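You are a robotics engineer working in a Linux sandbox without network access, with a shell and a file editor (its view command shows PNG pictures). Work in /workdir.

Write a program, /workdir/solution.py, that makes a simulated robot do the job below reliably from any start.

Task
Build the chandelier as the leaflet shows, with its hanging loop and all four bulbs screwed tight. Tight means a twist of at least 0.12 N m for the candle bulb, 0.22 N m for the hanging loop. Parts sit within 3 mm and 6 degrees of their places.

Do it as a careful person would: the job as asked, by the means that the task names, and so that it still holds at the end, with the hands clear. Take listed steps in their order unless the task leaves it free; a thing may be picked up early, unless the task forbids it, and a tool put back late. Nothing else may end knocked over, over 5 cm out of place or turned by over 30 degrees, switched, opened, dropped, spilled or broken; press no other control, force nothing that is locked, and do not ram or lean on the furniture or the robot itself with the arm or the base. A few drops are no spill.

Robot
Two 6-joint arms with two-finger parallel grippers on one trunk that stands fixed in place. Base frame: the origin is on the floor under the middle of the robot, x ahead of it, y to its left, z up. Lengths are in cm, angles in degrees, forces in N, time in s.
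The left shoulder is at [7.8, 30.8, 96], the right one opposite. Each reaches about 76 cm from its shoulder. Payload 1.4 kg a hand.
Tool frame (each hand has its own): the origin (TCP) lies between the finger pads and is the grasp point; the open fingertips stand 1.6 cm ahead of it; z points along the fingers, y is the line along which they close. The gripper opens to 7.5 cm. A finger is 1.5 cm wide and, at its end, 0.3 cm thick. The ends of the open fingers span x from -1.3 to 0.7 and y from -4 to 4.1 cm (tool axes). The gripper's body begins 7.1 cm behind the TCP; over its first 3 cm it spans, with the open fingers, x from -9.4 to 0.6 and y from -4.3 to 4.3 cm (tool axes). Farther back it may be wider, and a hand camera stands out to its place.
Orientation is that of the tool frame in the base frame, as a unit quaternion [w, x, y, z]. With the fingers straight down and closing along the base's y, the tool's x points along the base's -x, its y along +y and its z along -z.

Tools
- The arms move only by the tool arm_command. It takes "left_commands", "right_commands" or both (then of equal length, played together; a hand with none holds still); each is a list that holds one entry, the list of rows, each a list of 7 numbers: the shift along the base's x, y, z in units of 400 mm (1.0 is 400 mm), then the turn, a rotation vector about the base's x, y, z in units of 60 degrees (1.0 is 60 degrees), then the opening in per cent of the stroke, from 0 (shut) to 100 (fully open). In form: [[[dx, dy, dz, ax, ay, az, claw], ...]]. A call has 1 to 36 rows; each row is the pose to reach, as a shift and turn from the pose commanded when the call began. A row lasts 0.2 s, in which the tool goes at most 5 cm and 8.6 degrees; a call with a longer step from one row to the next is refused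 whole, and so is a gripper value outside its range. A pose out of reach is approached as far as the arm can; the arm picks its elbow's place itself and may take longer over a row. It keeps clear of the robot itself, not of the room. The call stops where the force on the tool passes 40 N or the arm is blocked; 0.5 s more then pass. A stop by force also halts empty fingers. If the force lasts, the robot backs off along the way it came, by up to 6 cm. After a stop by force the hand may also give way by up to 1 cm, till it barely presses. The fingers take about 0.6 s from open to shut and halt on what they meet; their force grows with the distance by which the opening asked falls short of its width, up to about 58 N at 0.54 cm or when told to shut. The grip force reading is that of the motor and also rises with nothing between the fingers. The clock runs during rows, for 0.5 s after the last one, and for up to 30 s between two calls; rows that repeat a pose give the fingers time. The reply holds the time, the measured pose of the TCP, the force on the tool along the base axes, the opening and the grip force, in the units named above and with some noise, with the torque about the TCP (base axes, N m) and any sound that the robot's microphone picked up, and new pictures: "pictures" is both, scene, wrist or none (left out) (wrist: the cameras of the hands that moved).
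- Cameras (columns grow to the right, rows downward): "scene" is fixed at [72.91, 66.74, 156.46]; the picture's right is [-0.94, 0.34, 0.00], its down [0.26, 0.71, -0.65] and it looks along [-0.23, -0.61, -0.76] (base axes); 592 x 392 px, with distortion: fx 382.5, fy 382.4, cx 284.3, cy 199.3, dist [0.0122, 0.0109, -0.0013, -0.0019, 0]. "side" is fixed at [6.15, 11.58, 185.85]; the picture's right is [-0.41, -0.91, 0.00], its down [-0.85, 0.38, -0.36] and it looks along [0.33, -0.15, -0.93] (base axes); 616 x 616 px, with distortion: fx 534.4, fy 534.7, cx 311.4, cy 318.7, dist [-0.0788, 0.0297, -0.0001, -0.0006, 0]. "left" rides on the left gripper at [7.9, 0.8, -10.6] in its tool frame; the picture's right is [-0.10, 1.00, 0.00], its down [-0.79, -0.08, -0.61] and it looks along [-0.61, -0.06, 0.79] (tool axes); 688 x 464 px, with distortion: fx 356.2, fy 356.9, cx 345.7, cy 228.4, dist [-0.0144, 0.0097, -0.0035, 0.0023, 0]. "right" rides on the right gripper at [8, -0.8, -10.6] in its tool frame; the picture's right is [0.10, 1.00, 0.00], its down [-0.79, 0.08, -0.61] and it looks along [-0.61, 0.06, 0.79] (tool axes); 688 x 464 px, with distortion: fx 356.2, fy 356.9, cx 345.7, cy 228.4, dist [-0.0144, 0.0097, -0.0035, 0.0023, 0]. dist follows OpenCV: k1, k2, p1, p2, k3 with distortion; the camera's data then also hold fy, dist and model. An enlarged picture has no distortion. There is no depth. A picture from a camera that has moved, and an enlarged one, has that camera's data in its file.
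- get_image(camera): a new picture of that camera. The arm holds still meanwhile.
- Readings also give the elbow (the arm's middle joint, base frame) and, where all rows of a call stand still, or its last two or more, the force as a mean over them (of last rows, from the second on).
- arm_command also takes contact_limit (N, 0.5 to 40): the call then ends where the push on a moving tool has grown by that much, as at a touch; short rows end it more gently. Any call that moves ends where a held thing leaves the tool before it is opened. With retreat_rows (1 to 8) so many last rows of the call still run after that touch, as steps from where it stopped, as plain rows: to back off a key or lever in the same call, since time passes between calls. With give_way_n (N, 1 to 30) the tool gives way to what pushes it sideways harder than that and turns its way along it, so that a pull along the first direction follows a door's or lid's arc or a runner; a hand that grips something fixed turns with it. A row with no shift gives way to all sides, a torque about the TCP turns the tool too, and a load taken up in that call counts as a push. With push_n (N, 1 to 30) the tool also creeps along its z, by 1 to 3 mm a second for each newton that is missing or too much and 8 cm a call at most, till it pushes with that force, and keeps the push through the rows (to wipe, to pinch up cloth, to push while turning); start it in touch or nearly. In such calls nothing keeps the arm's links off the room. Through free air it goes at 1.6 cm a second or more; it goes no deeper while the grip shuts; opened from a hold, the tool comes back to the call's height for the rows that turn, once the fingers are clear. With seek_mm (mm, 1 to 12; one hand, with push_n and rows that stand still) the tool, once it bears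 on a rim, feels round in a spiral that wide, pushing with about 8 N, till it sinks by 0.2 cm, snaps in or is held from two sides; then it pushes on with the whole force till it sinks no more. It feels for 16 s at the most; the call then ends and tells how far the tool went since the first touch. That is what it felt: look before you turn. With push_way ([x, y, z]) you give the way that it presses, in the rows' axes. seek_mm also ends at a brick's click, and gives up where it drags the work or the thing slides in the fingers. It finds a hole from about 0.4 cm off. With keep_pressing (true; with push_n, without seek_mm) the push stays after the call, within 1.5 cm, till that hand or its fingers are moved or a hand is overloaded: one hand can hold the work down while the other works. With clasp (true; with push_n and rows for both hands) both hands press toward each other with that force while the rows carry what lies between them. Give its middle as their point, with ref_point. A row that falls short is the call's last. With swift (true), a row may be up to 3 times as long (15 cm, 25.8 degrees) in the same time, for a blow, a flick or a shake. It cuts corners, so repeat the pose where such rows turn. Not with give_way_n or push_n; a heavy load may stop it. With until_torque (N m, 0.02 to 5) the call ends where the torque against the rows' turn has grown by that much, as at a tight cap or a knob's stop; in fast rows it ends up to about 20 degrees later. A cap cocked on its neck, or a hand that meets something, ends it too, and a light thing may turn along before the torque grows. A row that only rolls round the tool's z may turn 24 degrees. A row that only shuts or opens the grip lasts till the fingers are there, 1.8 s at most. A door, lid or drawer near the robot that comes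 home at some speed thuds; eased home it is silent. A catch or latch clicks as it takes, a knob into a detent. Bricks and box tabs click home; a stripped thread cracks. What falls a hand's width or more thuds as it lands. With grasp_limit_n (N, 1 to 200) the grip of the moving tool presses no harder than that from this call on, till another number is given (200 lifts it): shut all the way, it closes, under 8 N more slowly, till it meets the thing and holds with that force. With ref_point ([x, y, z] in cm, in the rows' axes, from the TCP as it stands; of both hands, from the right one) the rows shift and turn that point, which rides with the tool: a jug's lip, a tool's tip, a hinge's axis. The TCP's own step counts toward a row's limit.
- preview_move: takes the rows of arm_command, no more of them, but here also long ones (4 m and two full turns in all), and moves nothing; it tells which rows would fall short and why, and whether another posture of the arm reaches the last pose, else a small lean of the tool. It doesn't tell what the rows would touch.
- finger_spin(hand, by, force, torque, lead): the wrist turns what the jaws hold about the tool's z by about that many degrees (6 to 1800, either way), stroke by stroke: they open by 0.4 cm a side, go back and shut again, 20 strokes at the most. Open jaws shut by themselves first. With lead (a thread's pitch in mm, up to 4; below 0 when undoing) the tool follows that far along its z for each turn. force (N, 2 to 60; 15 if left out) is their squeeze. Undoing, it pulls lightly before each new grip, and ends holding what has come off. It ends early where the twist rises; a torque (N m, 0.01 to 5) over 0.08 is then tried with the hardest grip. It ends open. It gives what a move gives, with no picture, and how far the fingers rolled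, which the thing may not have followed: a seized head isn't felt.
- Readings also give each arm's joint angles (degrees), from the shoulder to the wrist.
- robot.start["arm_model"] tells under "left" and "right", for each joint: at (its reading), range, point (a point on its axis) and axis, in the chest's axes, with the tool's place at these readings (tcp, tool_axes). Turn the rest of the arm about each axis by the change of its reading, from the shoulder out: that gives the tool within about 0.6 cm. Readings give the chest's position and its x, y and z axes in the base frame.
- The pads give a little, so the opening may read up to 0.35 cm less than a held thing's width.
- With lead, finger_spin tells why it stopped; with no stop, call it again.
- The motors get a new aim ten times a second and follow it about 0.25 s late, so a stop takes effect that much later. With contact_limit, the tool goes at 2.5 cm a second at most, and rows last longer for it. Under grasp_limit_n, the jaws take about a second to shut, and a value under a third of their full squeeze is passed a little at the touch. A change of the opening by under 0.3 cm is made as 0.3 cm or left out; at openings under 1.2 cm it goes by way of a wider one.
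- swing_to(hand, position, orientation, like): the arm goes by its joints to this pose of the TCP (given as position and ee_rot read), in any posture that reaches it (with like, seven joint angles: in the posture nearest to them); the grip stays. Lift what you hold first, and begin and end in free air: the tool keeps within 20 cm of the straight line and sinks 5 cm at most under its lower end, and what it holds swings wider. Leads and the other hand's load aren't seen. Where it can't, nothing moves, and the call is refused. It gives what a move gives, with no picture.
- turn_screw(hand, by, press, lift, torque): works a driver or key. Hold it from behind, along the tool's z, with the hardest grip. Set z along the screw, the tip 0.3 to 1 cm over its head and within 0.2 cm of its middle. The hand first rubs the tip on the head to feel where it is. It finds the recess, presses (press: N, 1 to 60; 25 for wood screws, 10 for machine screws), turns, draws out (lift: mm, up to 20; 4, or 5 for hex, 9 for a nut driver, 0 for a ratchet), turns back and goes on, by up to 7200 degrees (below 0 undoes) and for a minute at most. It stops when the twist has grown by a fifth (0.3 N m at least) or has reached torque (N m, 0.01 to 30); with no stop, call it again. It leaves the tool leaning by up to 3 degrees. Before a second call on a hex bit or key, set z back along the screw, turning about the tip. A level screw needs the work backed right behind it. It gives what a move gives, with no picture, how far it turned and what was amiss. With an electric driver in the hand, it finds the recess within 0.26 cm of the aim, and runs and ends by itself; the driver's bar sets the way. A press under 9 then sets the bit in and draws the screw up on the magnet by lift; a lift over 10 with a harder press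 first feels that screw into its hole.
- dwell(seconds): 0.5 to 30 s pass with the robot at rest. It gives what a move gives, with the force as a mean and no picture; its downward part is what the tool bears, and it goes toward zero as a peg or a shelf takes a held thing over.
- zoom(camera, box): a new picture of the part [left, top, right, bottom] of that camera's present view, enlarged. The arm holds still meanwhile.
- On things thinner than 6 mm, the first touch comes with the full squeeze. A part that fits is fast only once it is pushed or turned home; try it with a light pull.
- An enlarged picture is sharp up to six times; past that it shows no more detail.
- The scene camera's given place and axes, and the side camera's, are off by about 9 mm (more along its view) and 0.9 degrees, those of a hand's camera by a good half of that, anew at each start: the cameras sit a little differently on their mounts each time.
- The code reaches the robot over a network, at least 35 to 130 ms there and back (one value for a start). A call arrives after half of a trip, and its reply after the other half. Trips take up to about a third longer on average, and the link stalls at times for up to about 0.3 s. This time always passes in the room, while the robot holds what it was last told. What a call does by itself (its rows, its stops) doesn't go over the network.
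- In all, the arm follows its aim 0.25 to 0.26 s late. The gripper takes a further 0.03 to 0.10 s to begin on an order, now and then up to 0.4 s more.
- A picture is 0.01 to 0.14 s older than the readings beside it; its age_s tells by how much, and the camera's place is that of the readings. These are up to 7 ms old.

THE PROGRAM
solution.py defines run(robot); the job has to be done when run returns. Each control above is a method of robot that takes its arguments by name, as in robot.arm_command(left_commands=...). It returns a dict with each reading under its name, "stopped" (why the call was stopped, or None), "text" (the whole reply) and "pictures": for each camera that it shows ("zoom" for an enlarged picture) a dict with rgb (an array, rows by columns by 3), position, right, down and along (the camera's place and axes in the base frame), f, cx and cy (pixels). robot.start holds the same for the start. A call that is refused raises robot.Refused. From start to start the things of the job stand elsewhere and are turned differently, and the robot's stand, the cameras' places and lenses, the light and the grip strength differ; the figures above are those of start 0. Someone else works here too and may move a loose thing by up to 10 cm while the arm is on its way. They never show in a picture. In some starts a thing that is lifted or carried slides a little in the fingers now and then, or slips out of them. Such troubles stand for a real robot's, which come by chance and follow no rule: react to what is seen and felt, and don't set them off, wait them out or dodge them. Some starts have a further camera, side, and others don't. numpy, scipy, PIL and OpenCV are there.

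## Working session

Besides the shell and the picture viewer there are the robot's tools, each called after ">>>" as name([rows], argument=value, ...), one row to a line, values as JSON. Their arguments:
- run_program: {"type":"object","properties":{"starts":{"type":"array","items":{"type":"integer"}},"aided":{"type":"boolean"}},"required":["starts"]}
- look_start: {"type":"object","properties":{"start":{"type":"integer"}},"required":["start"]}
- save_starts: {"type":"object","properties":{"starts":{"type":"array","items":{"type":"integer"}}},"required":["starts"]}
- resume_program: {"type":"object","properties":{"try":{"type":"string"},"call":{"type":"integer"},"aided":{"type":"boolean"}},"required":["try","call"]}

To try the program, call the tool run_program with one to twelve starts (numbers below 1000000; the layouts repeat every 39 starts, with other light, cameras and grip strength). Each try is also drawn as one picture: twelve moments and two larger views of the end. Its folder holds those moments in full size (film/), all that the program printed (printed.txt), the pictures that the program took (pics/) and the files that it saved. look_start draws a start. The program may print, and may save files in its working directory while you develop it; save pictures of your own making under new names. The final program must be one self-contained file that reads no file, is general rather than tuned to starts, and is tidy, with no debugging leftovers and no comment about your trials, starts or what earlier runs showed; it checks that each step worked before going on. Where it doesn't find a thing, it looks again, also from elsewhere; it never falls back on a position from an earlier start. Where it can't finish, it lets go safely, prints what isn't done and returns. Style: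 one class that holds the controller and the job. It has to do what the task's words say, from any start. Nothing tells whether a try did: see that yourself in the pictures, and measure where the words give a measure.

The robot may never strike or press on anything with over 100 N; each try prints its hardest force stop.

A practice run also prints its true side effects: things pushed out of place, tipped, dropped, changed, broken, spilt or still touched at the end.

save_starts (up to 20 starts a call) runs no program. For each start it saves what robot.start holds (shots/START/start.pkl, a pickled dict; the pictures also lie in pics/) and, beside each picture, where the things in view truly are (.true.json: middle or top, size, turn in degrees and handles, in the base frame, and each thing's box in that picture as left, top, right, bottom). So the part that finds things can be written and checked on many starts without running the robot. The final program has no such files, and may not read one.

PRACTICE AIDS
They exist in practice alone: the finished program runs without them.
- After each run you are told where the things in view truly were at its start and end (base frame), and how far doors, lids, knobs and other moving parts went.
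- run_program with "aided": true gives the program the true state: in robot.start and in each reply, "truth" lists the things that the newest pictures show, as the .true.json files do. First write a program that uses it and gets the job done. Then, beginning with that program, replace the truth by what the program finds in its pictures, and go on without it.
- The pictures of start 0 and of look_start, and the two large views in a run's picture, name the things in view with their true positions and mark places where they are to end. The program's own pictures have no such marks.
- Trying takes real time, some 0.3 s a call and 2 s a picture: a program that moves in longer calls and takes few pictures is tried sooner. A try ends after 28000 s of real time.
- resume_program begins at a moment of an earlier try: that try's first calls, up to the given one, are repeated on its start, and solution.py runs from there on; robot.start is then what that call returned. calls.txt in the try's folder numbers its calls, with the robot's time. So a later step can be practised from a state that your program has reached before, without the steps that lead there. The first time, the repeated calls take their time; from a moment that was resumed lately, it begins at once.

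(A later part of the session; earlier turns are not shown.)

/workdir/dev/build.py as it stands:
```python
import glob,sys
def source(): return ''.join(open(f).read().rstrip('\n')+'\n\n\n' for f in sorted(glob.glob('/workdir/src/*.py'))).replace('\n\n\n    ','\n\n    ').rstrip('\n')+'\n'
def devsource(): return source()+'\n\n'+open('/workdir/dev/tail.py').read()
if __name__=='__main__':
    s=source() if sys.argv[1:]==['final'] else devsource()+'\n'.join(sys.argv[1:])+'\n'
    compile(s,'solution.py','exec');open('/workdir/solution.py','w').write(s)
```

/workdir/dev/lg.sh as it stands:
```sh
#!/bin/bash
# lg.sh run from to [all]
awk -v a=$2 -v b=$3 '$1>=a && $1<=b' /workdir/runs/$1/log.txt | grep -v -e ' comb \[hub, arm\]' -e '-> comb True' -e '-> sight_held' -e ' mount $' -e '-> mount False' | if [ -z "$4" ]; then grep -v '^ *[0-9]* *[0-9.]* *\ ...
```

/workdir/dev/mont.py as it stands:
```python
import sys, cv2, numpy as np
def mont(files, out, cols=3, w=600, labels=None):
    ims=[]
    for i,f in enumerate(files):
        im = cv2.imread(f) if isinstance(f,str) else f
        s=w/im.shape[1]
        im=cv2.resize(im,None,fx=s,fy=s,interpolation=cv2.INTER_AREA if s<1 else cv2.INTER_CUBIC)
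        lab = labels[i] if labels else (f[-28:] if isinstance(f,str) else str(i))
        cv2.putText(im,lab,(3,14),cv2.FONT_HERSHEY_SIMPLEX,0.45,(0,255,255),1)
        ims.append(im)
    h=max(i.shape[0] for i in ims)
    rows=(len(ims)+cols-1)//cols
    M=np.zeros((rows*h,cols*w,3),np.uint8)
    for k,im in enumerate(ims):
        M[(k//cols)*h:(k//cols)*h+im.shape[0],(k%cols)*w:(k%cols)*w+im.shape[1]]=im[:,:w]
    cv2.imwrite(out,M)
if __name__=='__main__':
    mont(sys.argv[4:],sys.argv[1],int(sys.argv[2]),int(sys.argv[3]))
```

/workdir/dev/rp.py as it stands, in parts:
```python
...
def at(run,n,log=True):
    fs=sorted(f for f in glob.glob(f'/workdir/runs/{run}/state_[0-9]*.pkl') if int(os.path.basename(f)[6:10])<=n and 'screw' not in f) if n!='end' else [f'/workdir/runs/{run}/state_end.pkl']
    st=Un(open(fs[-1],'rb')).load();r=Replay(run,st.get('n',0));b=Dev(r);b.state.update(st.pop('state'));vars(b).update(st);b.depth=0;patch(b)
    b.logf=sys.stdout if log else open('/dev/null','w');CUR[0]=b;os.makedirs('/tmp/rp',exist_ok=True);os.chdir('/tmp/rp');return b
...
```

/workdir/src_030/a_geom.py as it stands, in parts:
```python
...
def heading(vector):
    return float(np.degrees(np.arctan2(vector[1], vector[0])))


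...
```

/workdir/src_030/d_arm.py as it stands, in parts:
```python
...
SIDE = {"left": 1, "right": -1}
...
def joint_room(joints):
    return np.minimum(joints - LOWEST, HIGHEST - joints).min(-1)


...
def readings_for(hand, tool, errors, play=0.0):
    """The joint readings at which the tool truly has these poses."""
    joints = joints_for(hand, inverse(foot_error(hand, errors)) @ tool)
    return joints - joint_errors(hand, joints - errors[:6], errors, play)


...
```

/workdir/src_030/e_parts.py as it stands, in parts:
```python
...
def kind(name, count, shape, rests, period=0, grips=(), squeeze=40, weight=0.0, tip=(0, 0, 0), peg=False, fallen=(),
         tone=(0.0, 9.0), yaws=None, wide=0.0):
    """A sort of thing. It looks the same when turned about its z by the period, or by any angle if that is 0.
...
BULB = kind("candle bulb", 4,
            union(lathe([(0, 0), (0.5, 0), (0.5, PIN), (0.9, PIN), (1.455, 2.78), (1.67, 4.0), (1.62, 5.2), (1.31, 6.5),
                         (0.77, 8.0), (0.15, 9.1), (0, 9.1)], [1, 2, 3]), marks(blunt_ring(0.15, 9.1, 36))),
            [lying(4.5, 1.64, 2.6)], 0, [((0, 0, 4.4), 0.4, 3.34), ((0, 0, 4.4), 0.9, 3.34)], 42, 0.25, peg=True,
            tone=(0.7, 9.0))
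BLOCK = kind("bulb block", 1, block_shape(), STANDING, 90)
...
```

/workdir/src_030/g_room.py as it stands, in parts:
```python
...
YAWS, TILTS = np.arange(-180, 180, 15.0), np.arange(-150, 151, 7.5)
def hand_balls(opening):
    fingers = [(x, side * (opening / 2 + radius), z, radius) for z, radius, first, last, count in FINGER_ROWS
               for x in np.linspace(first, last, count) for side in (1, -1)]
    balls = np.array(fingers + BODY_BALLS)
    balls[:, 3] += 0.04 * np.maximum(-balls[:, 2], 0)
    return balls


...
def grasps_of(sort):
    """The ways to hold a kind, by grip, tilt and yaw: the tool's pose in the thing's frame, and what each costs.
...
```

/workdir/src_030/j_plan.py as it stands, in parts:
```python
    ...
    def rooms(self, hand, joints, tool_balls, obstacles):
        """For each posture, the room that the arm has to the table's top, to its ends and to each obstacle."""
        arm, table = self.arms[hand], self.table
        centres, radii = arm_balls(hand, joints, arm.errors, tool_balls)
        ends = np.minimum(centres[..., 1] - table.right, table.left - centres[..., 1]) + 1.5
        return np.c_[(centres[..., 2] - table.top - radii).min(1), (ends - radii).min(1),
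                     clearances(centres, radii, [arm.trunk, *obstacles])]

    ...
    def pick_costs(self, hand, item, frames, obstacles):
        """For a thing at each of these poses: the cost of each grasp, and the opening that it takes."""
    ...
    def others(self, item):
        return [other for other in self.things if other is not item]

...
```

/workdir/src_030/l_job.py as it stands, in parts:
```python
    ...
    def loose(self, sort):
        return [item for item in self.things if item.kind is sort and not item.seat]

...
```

```bash
cd /workdir/dev; grep -n "PRINT" ../runs/030_start22/log.txt; n=$(grep PRINT ../runs/030_start22/log.txt | head -1 | awk '{print $1}'); W=220 ./lg.sh 030_start22 $((n-4)) 2000 | head -60; grep -e "in_the_way" -e choose_spot -e "choose_site" -e "choose_slide" -e rake ../runs/030_start22/log.txt | cut -c1-260 | head -30
```

```text
1489: 796 1663.6 PRINT Setback: no hand can move the candle bulb.
1499: 798 1666.1 PRINT Setback: no hand can move the candle bulb.
1509: 800 1668.1 PRINT Setback: no hand can move the candle bulb.
1519: 802 1671.4 PRINT Setback: no hand can move the candle bulb.
1529: 804 1675.2 PRINT Setback: no hand can move the candle bulb.
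1545: 804 1675.2 PRINT calls 804 cpu 188 MB 363 seated 19
 792 1654.9 -> screw True cpu 1.0
 792 1654.9 inspect
 793 1654.9 fit sight_base .60 share .59 [-.01 .04 .05 -.13 -.16 -1.44]
 793 1654.9 fit height_of .46 share .98 [-.02 . .01 -.01 -.44 -.]
 793 1654.9 -> height_of .01 
 793 1654.9 -> inspect .01 
 793 1654.9 mount
 793 1654.9 -> choose {cost=inf item=bulb@[18.02 -26.15 75.63] seat=seat:bulb90} 
 793 1654.9 -> choose_spot {cost=inf} 
 796 1663.6 -> sight_loose True bulb@[17.99 -26.06 75.64] .63 
 796 1663.6 rake
 796 1663.6 -> choose_rake {cost=inf} 
 796 1663.6 -> rake SETBACK no hand can move the candle bulb 
 796 1663.6 -> mount SETBACK no hand can move the candle bulb cpu 1.0
 796 1663.6 PRINT Setback: no hand can move the candle bulb.
 796 1663.6 mount
 796 1663.6 -> choose {cost=inf item=bulb@[17.99 -26.06 75.64] seat=seat:bulb90} 
 796 1663.6 -> choose_spot {cost=inf} 
 798 1666.1 -> sight_loose True bulb@[18.04 -26.04 75.66] .63 
 798 1666.1 rake
 798 1666.1 -> choose_rake {cost=inf} 
 798 1666.1 -> rake SETBACK no hand can move the candle bulb 
 798 1666.1 -> mount SETBACK no hand can move the candle bulb cpu .8
 798 1666.1 PRINT Setback: no hand can move the candle bulb.
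 798 1666.1 mount
 798 1666.1 -> choose {cost=inf item=bulb@[18.04 -26.04 75.66] seat=seat:bulb90} 
 798 1666.1 -> choose_spot {cost=inf} 
 800 1668.1 -> sight_loose True bulb@[18.03 -26.08 75.67] .64 
 800 1668.1 rake
 800 1668.1 -> choose_rake {cost=inf} 
 800 1668.1 -> rake SETBACK no hand can move the candle bulb 
 800 1668.1 -> mount SETBACK no hand can move the candle bulb cpu .7
 800 1668.1 PRINT Setback: no hand can move the candle bulb.
 800 1668.1 mount
 800 1668.1 -> choose {cost=inf item=bulb@[18.03 -26.08 75.67] seat=seat:bulb90} 
 800 1668.1 -> choose_spot {cost=inf} 
 802 1671.4 -> sight_loose True bulb@[18.08 -26.04 75.69] .65 
 802 1671.4 rake
 802 1671.4 -> choose_rake {cost=inf} 
 802 1671.4 -> rake SETBACK no hand can move the candle bulb 
 802 1671.4 -> mount SETBACK no hand can move the candle bulb cpu .8
 802 1671.4 PRINT Setback: no hand can move the candle bulb.
 802 1671.4 mount
 802 1671.4 -> choose {cost=inf item=bulb@[18.08 -26.04 75.69] seat=seat:bulb90} 
 802 1671.4 -> choose_spot {cost=inf} 
 804 1675.2 -> sight_loose True bulb@[18.02 -26.13 75.68] .64 
 804 1675.2 rake
 804 1675.2 -> choose_rake {cost=inf} 
 804 1675.2 -> rake SETBACK no hand can move the candle bulb 
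 804 1675.2 -> mount SETBACK no hand can move the candle bulb cpu .8
 804 1675.2 PRINT Setback: no hand can move the candle bulb.
 804 1675.2 Traceback (most recent call last):
 804 1675.2 PRINT calls 804 cpu 188 MB 363 seated 19
  42  105.0  -> choose_site {cost=15.19 frame=<[32.  -1.5 74. ] tilt 0 yaw 45> start=<[50.94 -3.51 74.01] tilt 0 yaw 83> stays=False} cpu 4.8
  42  105.0  -> in_the_way [[loop@[30.96 -4.33 75.03], [seat:loop0]], [cup@[32.3   6.14 74.85], [seat:cup0, seat:cup90, seat:cup180, seat:cup-90]], [sleeve@[38.88 -2.85 76.6 ], [seat:sleeve0, seat:sleeve90, seat:sleeve180, seat:sleeve-90]]] cpu 0.7
  42  105.0  -> choose_spot {cost=2.98 item=sleeve@[38.88 -2.85 76.6 ] hand=left grasp=<[0. 0. 3.] tilt 8 yaw 105> opening=4.90 holder=None goal=<[48.5 19.5 74. ] tilt 0 yaw 90>} cpu 0.8
  56  162.8  -> in_the_way [[loop@[30.96 -4.33 75.03], [seat:loop0]], [cup@[32.3   6.14 74.85], [seat:cup0, seat:cup90, seat:cup180, seat:cup-90]]] cpu 0.8
  56  162.8  -> choose_spot {cost=3.15 item=cup@[32.3   6.14 74.85] hand=left grasp=<[0. 0. 2.] tilt 0 yaw 90> opening=7.70 holder=None goal=<[46.5 37.5 74. ] tilt 0 yaw 120>} cpu 0.7
  69  188.8  -> in_the_way [[loop@[30.96 -4.33 75.03], [seat:loop0]]] cpu 0.7
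  69  188.8  -> choose_spot {cost=12.72 item=loop@[30.96 -4.33 75.03] hand=right grasp=<[0.   0.48 0.98] tilt 75 yaw -90> opening=5.12 holder=None goal=<[ 38.58 -47.3   75.79] tilt 74 yaw -60>} cpu 6.0
  83  224.7  -> in_the_way [] cpu 0.7
  83  224.7  -> choose_slide {cost=1.52 item=hub@[50.94 -3.51 83.21] hand=left grasp=<[ 0.   0.  13.5] tilt 38 yaw 60> opening=3.38 goal=<[32.   -1.5  74.01] tilt 0 yaw 45>} 
  96  255.4  -> choose_site {cost=8.36 frame=<[32.42 -1.76 74.  ] tilt 0 yaw 47> start=<[32.42 -1.76 74.  ] tilt 0 yaw 47> stays=True} cpu 2.0
  96  255.4  -> in_the_way [] cpu 0.6
 621 1258.2  -> choose_spot {cost=12.22 item=bulb@[ 56.3  -33.17  75.64] hand=right grasp=<[-0.87  0.    4.17] tilt 75 yaw 0> opening=5.74 holder=None goal=<[ 48.5  -37.    75.84] tilt 87 yaw -90>} cpu 13.2
 708 1455.1  -> choose_spot {cost=15.06 item=bulb@[ 37.05 -16.13  75.64] hand=right grasp=<[-0.69 -0.18  3.85] tilt 52 yaw 15> opening=4.44 holder=None goal=<[ 41.34 -38.84  75.84] tilt 87 yaw -25>} cpu 19.9
 793 1654.9  -> choose_spot {cost=inf} 
 796 1663.6  rake
 796 1663.6   -> choose_rake {cost=inf} 
 796 1663.6  -> rake SETBACK no hand can move the candle bulb 
 796 1663.6  -> choose_spot {cost=inf} 
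 798 1666.1  rake
 798 1666.1   -> choose_rake {cost=inf} 
 798 1666.1  -> rake SETBACK no hand can move the candle bulb 
 798 1666.1  -> choose_spot {cost=inf} 
 800 1668.1  rake
 800 1668.1   -> choose_rake {cost=inf} 
 800 1668.1  -> rake SETBACK no hand can move the candle bulb 
 800 1668.1  -> choose_spot {cost=inf} 
 802 1671.4  rake
 802 1671.4   -> choose_rake {cost=inf} 
 802 1671.4  -> rake SETBACK no hand can move the candle bulb 
 802 1671.4  -> choose_spot {cost=inf} 
```

View /workdir/runs/030_start22/film.png

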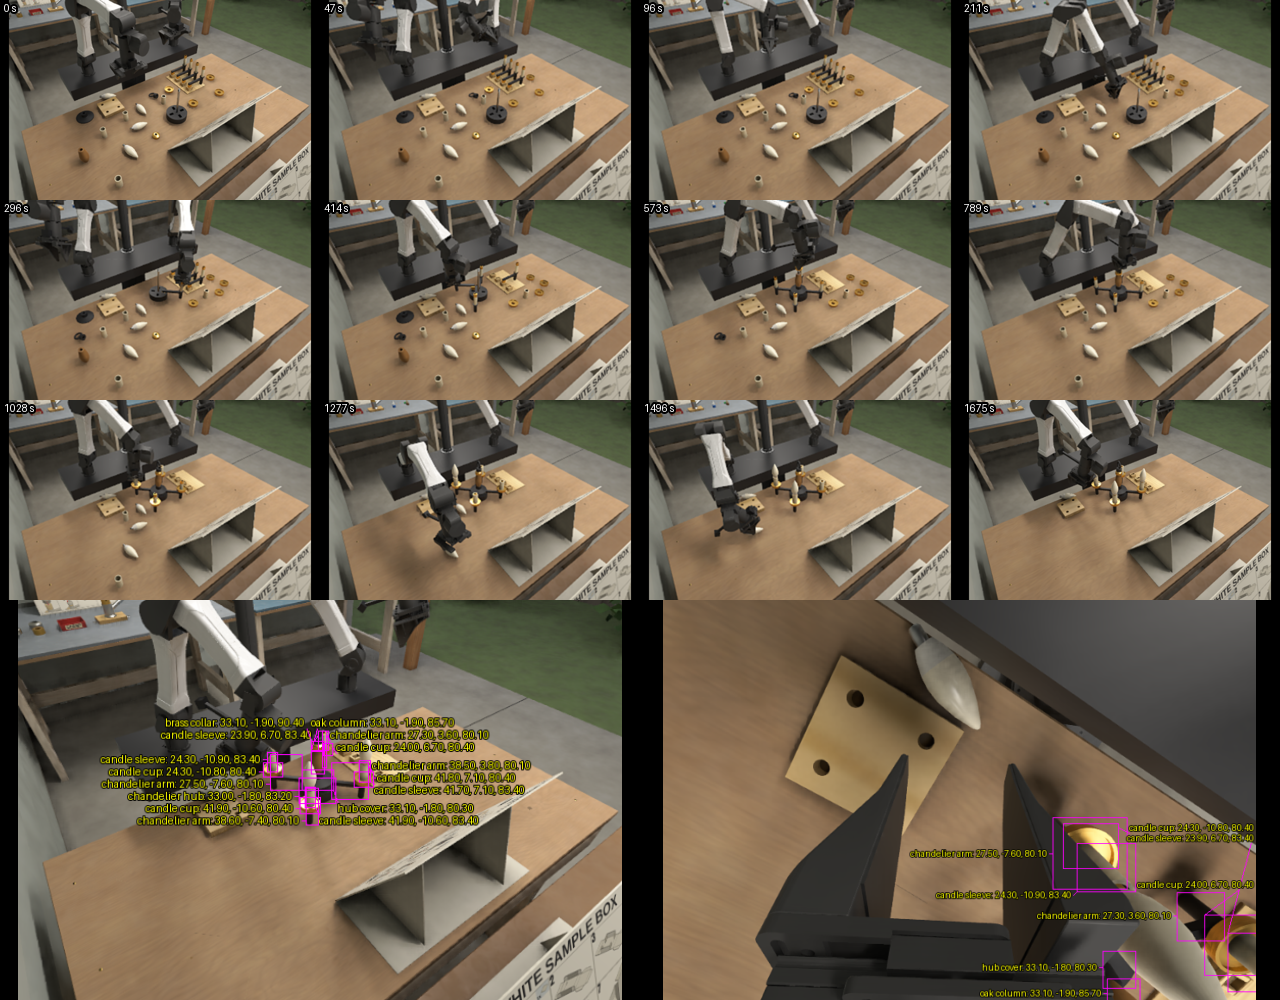

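```bash
cd /workdir/dev; cat > t8.py <<'E'
from rp import *
import rp
rp.dump_state=lambda *a:None
b=at('030_start22',794,False)
it=[t for t in b.loose(BULB)][0]
print(vars(b.table),it.frame,[ (t.kind.name,t.frame[:3,3],heading(t.frame[:3,0])) for t in b.things if t.kind is BLOCK])
g=grasps_of(BULB)
for name,obs in (('all',b.others(it)),('noblock',[t for t in b.others(it) if t.kind is not BLOCK]),('only block',[t for t in b.others(it) if t.kind is BLOCK]),('none',[])):
    for h in SIDE:
        c,o=b.pick_costs(h,it,it.frame,obs);i=np.unravel_index(c.argmin(),c.shape)
        print(name,h,c.min().round(2),np.isfinite(c).sum(),TILTS[i[1]],YAWS[i[2]],(it.frame@g.tools[i])[:3,2],o[i])
for h in SIDE:
    tools=(it.frame@g.tools).reshape(-1,4,4);ok=(tools[:,2,2]<-.5)&np.isfinite(g.costs.ravel())
    tools=tools[ok];q=readings_for(h,tools,b.arms[h].errors);jr=joint_room(q)
    print(h,len(tools),(jr>2).sum())
    obs=[t for t in b.others(it)]
    r=b.rooms(h,q[jr>2],hand_balls(3.94),obs)
    o=np.argsort(-r.min(1))[:8]
    for k in o: print(tools[jr>2][k][:3,2],tools[jr>2][k][:3,0],q[jr>2][k].round(0),'table %.2f ends %.2f trunk %.2f'%tuple(r[k,:3]),obs[r[k,3:].argmin()].kind.name,r[k,3:].min().round(2))
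E
PYTHONPATH=$PYTHONPATH:. python t8.py; ls ../runs/030_start22/v07[89]*; ls ../runs/030_start22/v08*
```

```text
{'near': np.float64(15.5), 'right': np.float64(-69.5), 'left': np.float64(60.5), 'top': 74.0} [[ -0.02  -0.91   0.41  16.15]
 [ -0.04   0.41   0.91 -30.3 ]
 [ -1.    -0.    -0.05  75.84]
 [  0.     0.     0.     1.  ]] [('bulb block', array([ 26.19, -28.4 ,  74.01]), 0.5645278085804121)]
all left inf 0 -150.0 -180.0 [ 0.35  0.77 -0.54] 0.0
all right inf 0 -150.0 -180.0 [ 0.35  0.77 -0.54] 0.0
noblock left inf 0 -150.0 -180.0 [ 0.35  0.77 -0.54] 0.0
noblock right 14.96 12 67.5 30.0 [-0.59 -0.19 -0.78] 3.94
only block left inf 0 -150.0 -180.0 [ 0.35  0.77 -0.54] 0.0
only block right inf 0 -150.0 -180.0 [ 0.35  0.77 -0.54] 0.0
none left inf 0 -150.0 -180.0 [ 0.35  0.77 -0.54] 0.0
none right 14.31 13 67.5 30.0 [-0.59 -0.19 -0.78] 3.94
left 408 54
[-0.62 -0.52 -0.58] [-0.04  0.76 -0.64] [ 66.  79.  36.  40.  35. -24.] table -0.46 ends 38.86 trunk -0.49 bulb block -0.8
[-0.62 -0.52 -0.58] [-0.04  0.76 -0.64] [ 65.  78.  36.  40.  35. -24.] table -0.17 ends 39.12 trunk -0.80 candle cup -0.93
[-0.47 -0.6  -0.65] [ 0.11  0.69 -0.71] [ 68.  65.  63.  17.  46. -26.] table -0.03 ends 39.81 trunk -0.52 arm -1.36
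[-0.47 -0.6  -0.65] [ 0.11  0.69 -0.71] [ 68.  64.  64.  18.  46. -26.] table 0.29 ends 40.11 trunk -0.27 candle cup -1.48
[-0.34 -0.75 -0.57] [ 0.24  0.52 -0.82] [ 70.  56.  87. -13.  53. -27.] table -1.06 ends 42.12 trunk -1.98 candle bulb -2.11
[-0.34 -0.75 -0.57] [ 0.24  0.52 -0.82] [ 70.  55.  88. -13.  52. -27.] table -0.77 ends 42.50 trunk -1.82 arm -2.26
[-0.3  -0.67 -0.67] [ 0.28  0.61 -0.74] [ 71.  56.  80.   1.  57. -30.] table 0.83 ends 41.23 trunk -2.39 arm -2.06
[-0.45 -0.5  -0.74] [ 0.17  0.76 -0.62] [ 69.  70.  48.  35.  50. -30.] table 0.30 ends 38.88 trunk -2.41 candle cup -2.39
right 408 244
[-0.56 -0.07 -0.82] [ 0.27  0.92 -0.27] [  2.  26. 140.  49.  92. 115.] table -0.09 ends 34.78 trunk -0.20 bulb block -0.23
[-0.31 -0.05 -0.95] [-0.37 -0.91  0.17] [ 23.  21. 144.  34.  85. -42.] table 0.42 ends 34.84 trunk 0.07 bulb block -0.4
[-0.35  0.4  -0.85] [-0.52 -0.84 -0.18] [  0.  22. 144.  37.  66. -64.] table -0.06 ends 29.64 trunk -0.32 bulb block -0.44
[-0.47  0.17 -0.87] [-0.41 -0.91  0.05] [ 11.  28. 138.  41.  74. -56.] table -0.44 ends 32.06 trunk -0.04 bulb block -0.56
[-0.35 -0.17 -0.92] [-0.33 -0.9   0.29] [ 27.  27. 140.  37.  89. -39.] table -0.08 ends 36.41 trunk -0.11 bulb block -0.56
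[-0.56 -0.07 -0.82] [ 0.27  0.92 -0.27] [  2.  27. 141.  48.  92. 115.] table -0.51 ends 34.75 trunk -0.48 bulb block -0.56
[-0.31 -0.05 -0.95] [-0.37 -0.91  0.17] [ 23.  22. 145.  32.  85. -42.] table -0.05 ends 34.82 trunk -0.08 bulb block -0.6
[-0.41  0.29 -0.86] [-0.47 -0.88 -0.07] [  6.  25. 142.  38.  70. -59.] table -0.45 ends 30.86 trunk -0.02 bulb block -0.62
../runs/030_start22/v0793_height_of.jpg
../runs/030_start22/v0796_sight_loose.jpg
../runs/030_start22/v0798_sight_loose.jpg
../runs/030_start22/v0800_sight_loose.jpg
../runs/030_start22/v0802_sight_loose.jpg
../runs/030_start22/v0804_sight_loose.jpg
```

```bash
cd /workdir; python dev/mont.py /tmp/m.png 2 688 runs/030_start22/v0796_sight_loose.jpg runs/030_start22/v0798_sight_loose.jpg runs/030_start22/v0800_sight_loose.jpg runs/030_start22/v0802_sight_loose.jpg shots/22/pics/000_scene.png shots/22/pics/000_side.png
```

```text
(no output)
```

View /tmp/m.png

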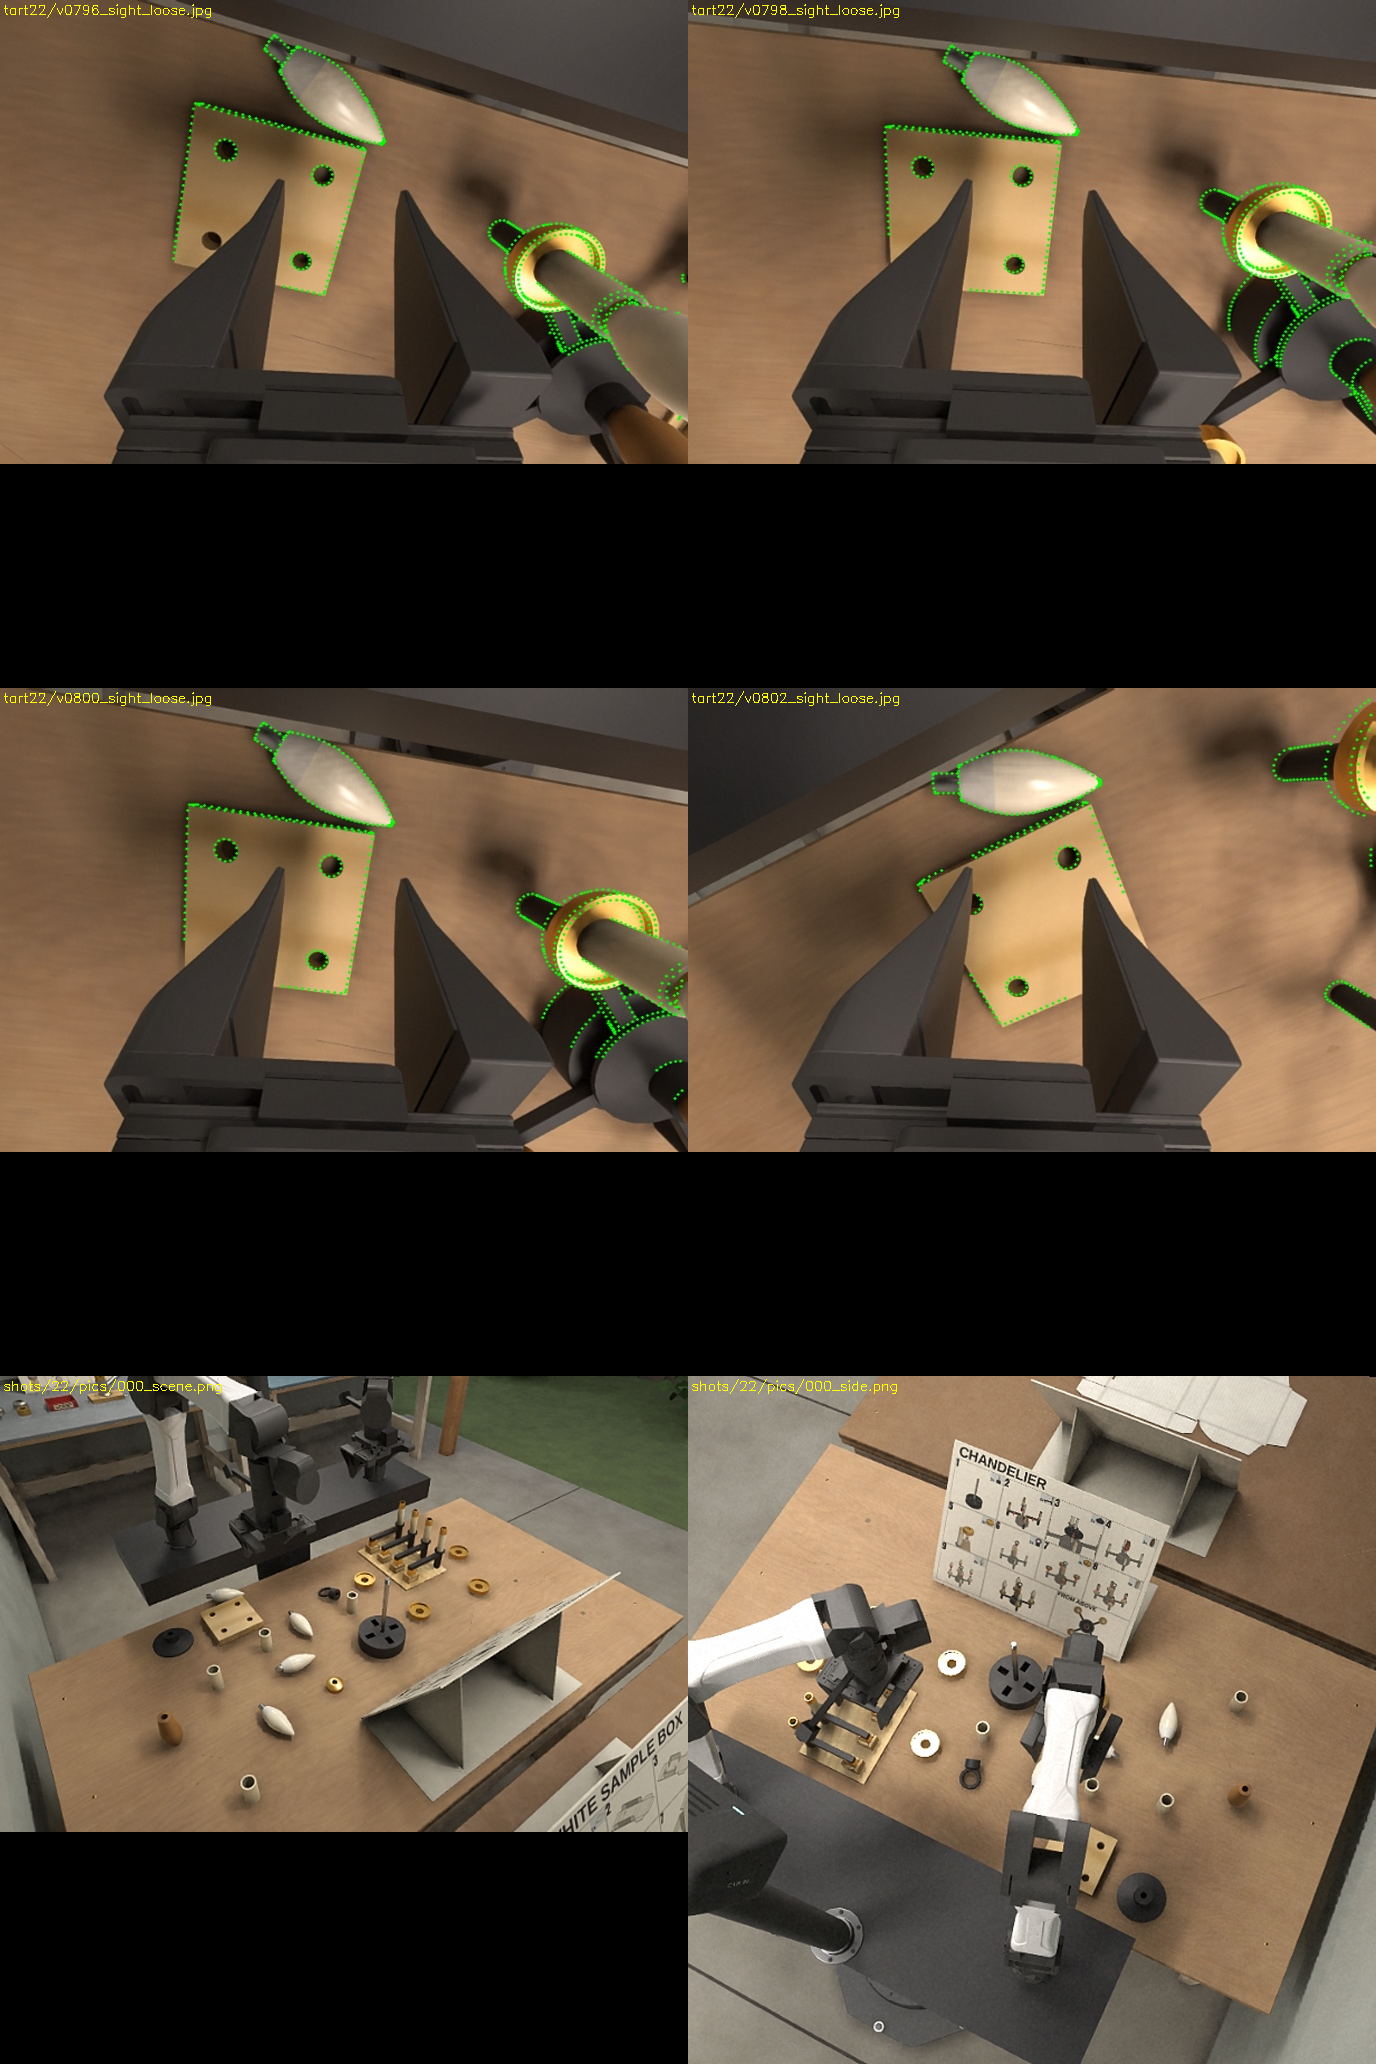

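```bash
cd /workdir/dev; grep -n "PRINT" ../runs/030_start31/log.txt; n=$(grep PRINT ../runs/030_start31/log.txt | head -1 | awk '{print $1}'); W=220 ./lg.sh 030_start31 $((n-42)) $((n+30)) | head -120
```

```text
1538: 842 1731.2 PRINT Setback: the candle bulb does not show on its thread.
1603: 903 1872.1 PRINT Setback: the candle bulb does not show on its thread.
1676: 973 2040.9 PRINT Setback: the fingers have missed the candle bulb.
1746:1042 2201.8 PRINT Setback: the fingers have missed the candle bulb.
1820:1113 2371.4 PRINT Setback: the fingers have missed the candle bulb.
1836:1113 2371.4 PRINT calls 1113 cpu 219 MB 363 seated 20
 839 1722.5 -> comb False cpu 8.0
 839 1722.5 screw bulb@[24.63 10.32 90.25]
 839 1722.5 -> choose_strokes {cost=3.23 hand=left tilt=8.00 opening=4.94 low=195.00 high=430.00 entry=310.00} 
 842 1731.2 fit sight_base .75 share .62 [.18 -.12 .02 -.09 -.04 -.02]
 842 1731.2 fit height_of .02 share .96 [.02 -.01 .03 -.58 -. .05]
 842 1731.2 -> screw SETBACK the candle bulb does not show on its thread 
 842 1731.2 -> finish SETBACK the candle bulb does not show on its thread cpu 18.2
 842 1731.2 -> mount SETBACK the candle bulb does not show on its thread cpu 19.8
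 842 1731.2 PRINT Setback: the candle bulb does not show on its thread.
 842 1731.2 mount
 842 1731.2 finish
 842 1731.2 inspect
 843 1731.2 fit sight_base .74 share .62 [-.03 -.06 .04 -.12 -.07 -.04]
 843 1731.2 fit height_of .01 share .96 [. .01 -.04 -.06 .09 .02]
 845 1734.2 fit sight_base .69 share .49 [.11 .08 .06 -.03 -.08 .75]
 845 1734.2 fit height_of .01 share .95 [.01 -.01 .06 -.22 -.44 .05]
 845 1734.2 find_seats
 845 1734.2 find_chandelier
 847 1737.7 fit sight_base .56 share .58 [-.09 -.3 -.03 -.16 .06 44.45]
 847 1737.7 fit sight_base .55 share .45 [.03 -.04 -.05 -.17 .01 .2]
 847 1737.7 fit sight_base .34 share .61 [.02 -.1 -.01 -.16 .05 .96]
 847 1737.7 fit sight_base .65 share .29 [-.01 .01 -.01 -.03 -.03 .09]
 847 1737.7 fit sight_base .65 share .29 [-.01 .01 -.01 -.03 -.03 .09]
 847 1737.7 fit sight_base .66 share .27 [-.07 .08 -.01 -.05 .07 -.27]
 847 1737.7 fit sight_base .66 share .27 [-.07 .08 -.01 -.05 .07 -.27]
 849 1749.3 fit sight_base .71 share .45 [.26 .21 .04 -.01 -.1 1.25]
 849 1749.3 fit height_of .08 share .93 [.01 -.01 .02 .41 -.64 -.03]
 851 1752.0 fit sight_base .72 share .44 [-.13 -.11 .03 -.05 .01 -.01]
 851 1752.0 fit height_of .05 share .95 [-.01 .01 -.08 .1 -.26 -.01]
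 851 1752.0 comb [candle bulb] [24.56 10.28 90.25] True
```

View /workdir/runs/030_start31/film.png

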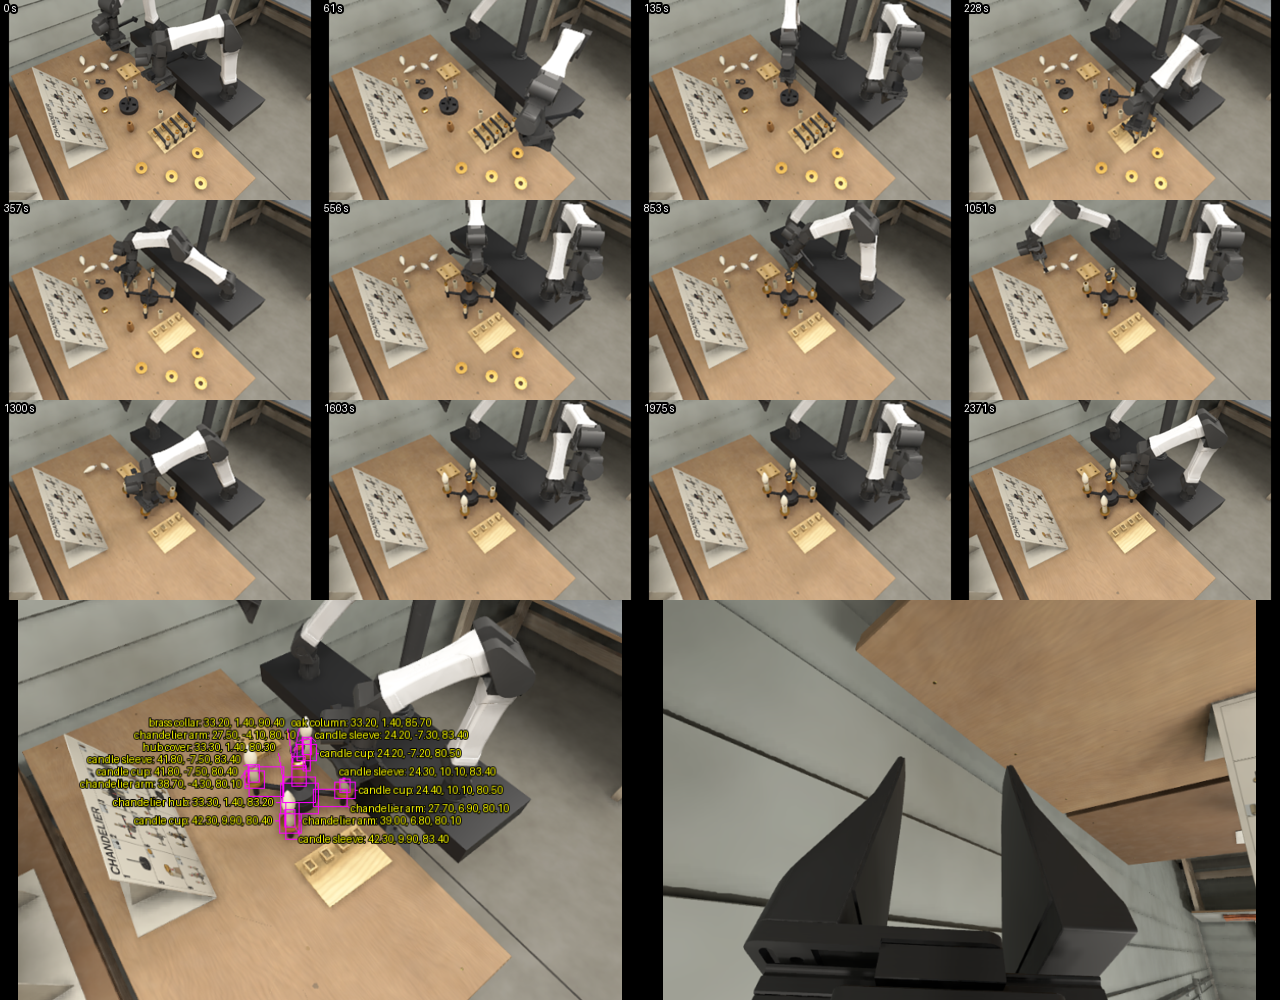

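```bash
cd /workdir/dev; W=220 ./lg.sh 030_start31 745 785 all | head -110; ls ../runs/030_start31/v07[4-9]*; cat bl.sh
```

```text
 745 1515.9 . r 2 [42.37 -7.51 89.58] miss [.19 .01 -.13 -.2 .39 .27] F[-. -. -3.] [-7. -5. -.] op 3.19
 745 1515.9 -> twist -.04 
 746 1516.9 . r 2 [42.38 -7.56 89.57] miss [.21 -.03 -.14 -.05 .02 .35] F[-. -. -3.] [5. 3. 5.] op 3.19
 746 1516.9 -> twist -.04 
 747 1517.9 . r 2 [42.35 -7.57 89.58] miss [.17 -.05 -.12 -.06 -.02 .75] F[-. -. -3.] [1. 1. 1.] op 3.19
 747 1517.9 -> twist -.02 
 748 1518.8 . r 2 [42.35 -7.58 89.57] miss [.18 -.06 -.13 .01 .19 1.1] F[-. -. -3.] [-2. -2. .] op 3.19
 748 1518.8 -> twist .06 
 749 1519.8 . r 2 [42.43 -7.64 89.59] miss [.26 -.12 -.1 -.1 .15 1.39] F[-. -. -3.] [6. 3. 3.] op 3.19
 749 1519.8 -> twist .13 
 750 1520.6 . r 1 [42.48 -7.64 89.53] miss [.3 -.12 -.16 -.16 .25 2.52] F[-. -. -6.] [8. 4. 8.] op 3.19
 750 1520.6 -> twist .28 
 751 1521.4 . r 1 [42.49 -7.64 89.51] miss [.31 -.12 -.18 -.22 .02 2.73] F[-. -. -6.] [1. -. 5.] op 3.19
 751 1521.4 -> twist .32 
 752 1522.6 . r 1 [42.41 -7.69 89.64] miss [-.08 -.05 .13 -. .11 .11] F[. . .] [-4. -2. -.] op 3.19
 753 1524.0 -> grip 4.98 
 754 1527.3 . r 12 [42.24 -7.55 89.73] miss [.07 -.03 .05 .45 .5 .16] [1. 1. -1.] op 4.98
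 755 1529.1 . r 6 [42.31 -7.55 94.97] miss [.08 . -.26 .19 .43 -.] [-3. -. -1.] op 4.98
 755 1529.1 -> screw True cpu 1.2
 755 1529.1 inspect
 756 1529.1 fit sight_base .71 share .60 [.06 -.02 . -.05 -.15 -.48]
 756 1529.1 fit height_of .63 share .98 [-.06 -.01 .15 -.14 -.36 -.02]
 756 1529.1 -> height_of .15 
 756 1529.1 -> inspect .15 
 756 1529.1 mount
 756 1529.1 -> choose {cost=8.42 item=bulb@[41.34 -36.09 75.64] seat=seat:bulb90 hand=right grasp=<[-.35 . 4.6] tilt 60 yaw 180> opening=5.74 drop=0.86 yaw=-30.00} 
 756 1529.1 take
 757 1532.8 . r 14 [41.31 -36.08 80.34] miss [-.03 .07 -.15 .09 .44 -.15] [3. -1. -.] op 5.7
 758 1532.8 -> sight_loose True bulb@[41.31 -36.14 75.67] .66 
 759 1534.6 . r 4 [41.1 -36.24 77.64] miss [-.2 -.04 .13 .13 .29 -.01] [1. -1. 1.] op 5.7
 760 1536.4 . r 6 [41.46 -36.25 76.24] miss [.15 -.07 .22 .01 -.28 -.12] [-2. 1. 2.] op 5.7
 761 1537.9 -> grip 3.15 
 762 1539.7 . r 6 [41.69 -36.24 80.79] miss [.11 .04 .12 -.17 -.08 -.28] [-. -. -3.] op 3.15 tip [-1.04 -23.91 -5.76]
 762 1539.7 insert
 763 1546.7 . r 30 [24.68 9.56 92.87] miss [.07 -.25 .06 -.33 .27 -.1] [-. -1. 2.] op 3.15 tip [-17.44 17.68 2.04]
 763 1546.7 feel_socket
 763 1546.7 -> choose_lookout <[23.87 1.5 95.86] tilt 35 yaw -75> 
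 764 1550.0 . r 13 [23.82 1.61 95.89] miss [-.04 .12 .03 .08 -.01 .28] [2. 1. -1.] op 3.15 tip [-18.1 7.98 5.25]
 766 1550.0 fit sight_held .56 share 1.21 [.1 .04 -.11 -.26 .7 .98]
 766 1550.0 fit sight_base .70 share 1.03 [-.11 .13 .07 .36 -.02 .02]
 766 1550.0 -> aim_at <[24.57 10.15 84.98] tilt 0 yaw 135> cpu .5
 767 1554.0 . r 13 [25.06 9.42 92.85] miss [.2 -.08 -.01 -.13 -.21 -.05] [. . 1.] op 3.15 tip [-17.03 17.4 1.99]
 768 1555.9 . r 7 [24.54 9.65 91.55] miss [-.11 . . .23 .01 -.13] [-1. -3. .] op 3.15 tip [-.15 -.48 .5]
 769 1557.9 . r 7 [24.63 9.75 90.89] miss [.15 .02 .3 .14 -.1 .03] F[-. -. -1.2] [-1. -. 4.] op 3.15 tip [.3 -.55 -.15]
 769 1557.9 tip [.3 -.55 -.15]
 770 1559.5 . r 5 [24.6 9.58 91.5] miss [-.05 -.07 -.04 .09 .23 .4] [-1. 1. -3.] op 3.15 tip [.1 -.66 .46]
 771 1561.5 . r 7 [24.81 9.76 90.92] miss [-.03 .19 .33 .26 -.14 .1] F[-. -. -1.2] [-. -. 4.] op 3.15 tip [.13 -.37 -.13]
 771 1561.5 tip [.13 -.37 -.13]
 772 1563.1 . r 5 [24.61 9.81 91.59] miss [-.04 .16 .05 -.04 .11 .04] [2. 2. -.] op 3.15 tip [.09 -.42 .54]
 773 1565.3 . r 8 [24.71 9.75 90.91] miss [.01 .12 .32 .3 -.22 .09] F[-. -. -1.2] [-1. 1. 4.] op 3.15 tip [.37 -.53 -.13]
 773 1565.3 tip [.37 -.53 -.13]
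 774 1567.2 . r 7 [24.6 10.12 90.61] miss [.04 .14 . .31 -.22 .16] F[-.2 .77 -1.2] [-1. -3. -1.] op 3.15 tip [-.03 -.02 -.44]
 774 1567.2 tip [-.03 -.02 -.44]
 775 1569.7 . r 9 [24.6 10.02 90.52] miss [-.09 .4 .44 1.11 -.6 .86] F[. . -1.2] [-. 3. 1.] op 3.15 tip [.11 .37 -.5]
 775 1569.7 tip [.11 .37 -.5]
 775 1569.7 -> feel_socket <[24.67 10.52 84.98] tilt 0 yaw 135> cpu .8
 775 1569.7 lower
 775 1569.7 tip [. . .]
 775 1569.7 tip [. . .]
 775 1569.7 tip [. . .]
 775 1569.7 -> lower True 
 776 1571.0 . r 1 [24.53 10.04 90.58] miss [-.05 .01 .06 .38 -.11 .27] F[-. -. -.5] [. 1. -1.] op 3.15 tip [-.06 .47 -.43]
 777 1572.0 -> grip 4.56 
 778 1574.2 ! None heard: thud
 778 1574.2 . r 8 [24.6 9.96 98.01] miss [.07 -.07 -.05 -.03 -.05 .22] [2. 2. -2.] op 4.56
 778 1574.2 finish
 778 1574.2 inspect
 779 1574.2 fit height_of .24 share .56 [-. . .63 -.17 -.14 -.01]
 780 1577.1 . r 10 [23.8 4.61 102.26] miss [.19 -.06 .01 -. -.24 -.16] [-3. -5. -4.] op 4.56
 781 1577.1 fit sight_base .70 share .41 [-.03 .03 .01 .09 .14 .02]
 781 1577.1 fit height_of .04 share .92 [.01 -. .07 -.08 .22 .01]
 781 1577.1 find_seats
 781 1577.1 find_chandelier
 782 1580.0 . r 9 [27.12 -6.74 101.69] miss [-.09 .12 -.04 -.26 .09 .12] [4. 5. 4.] op 4.56
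 783 1580.0 fit sight_base .48 share .82 [-.06 -.05 -.05 .01 .06 44.89]
 783 1580.0 fit sight_base .42 share .31 [.23 -.16 -.05 .11 .09 -.08]
 783 1580.0 fit sight_base .03 share .38 [-.12 -.05 -.04 .05 .01 -.21]
 783 1580.0 fit sight_base .52 share .75 [.12 .02 -.01 .08 -.1 1.07]
 783 1580.0 fit sight_base .69 share .30 [-.02 .01 .05 -. .02 .07]
 783 1580.0 fit sight_base .69 share .30 [-.02 .01 .05 -. .02 .07]
 783 1580.0 fit sight_base .56 share .89 [.04 .1 -.06 .21 -.11 -1.14]
 784 1591.0 . r 8 [20.28 1.99 106.27] miss [-.1 -.08 .05 -.24 -. -.01] [-1. -5. -4.] op 4.56
 785 1591.0 fit sight_base .59 share .51 [-.02 -.13 .01 .07 -.02 -.01]
 785 1591.0 fit height_of .05 share .91 [. .01 .02 .36 .04 .01]
../runs/030_start31/v0756_height_of.jpg
../runs/030_start31/v0758_sight_loose.jpg
../runs/030_start31/v0766_aim_at.jpg
../runs/030_start31/v0779_height_of.jpg
../runs/030_start31/v0781_height_of.jpg
../runs/030_start31/v0785_height_of.jpg
../runs/030_start31/v0787_height_of.jpg
#!/bin/bash
grep -e '-> choose {' -e ' tip \[[^]]*\]$' -e 'feel_socket' -e 'fit sight_base' -e 'sight_held True' -e PRINT -e '-> inspect' -e '-> screw' -e ' ! ' /workdir/runs/$1/log.txt | grep -v ' \. [lr] ' | sed -E 's/ +/ /g; s/\[ /[/g; s/ \]/]/g; s/([ [-])0\./\1./g; s/^ ?([0-9]+) [0-9.]+/\1/' | cut -c1-${W:-150}
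```

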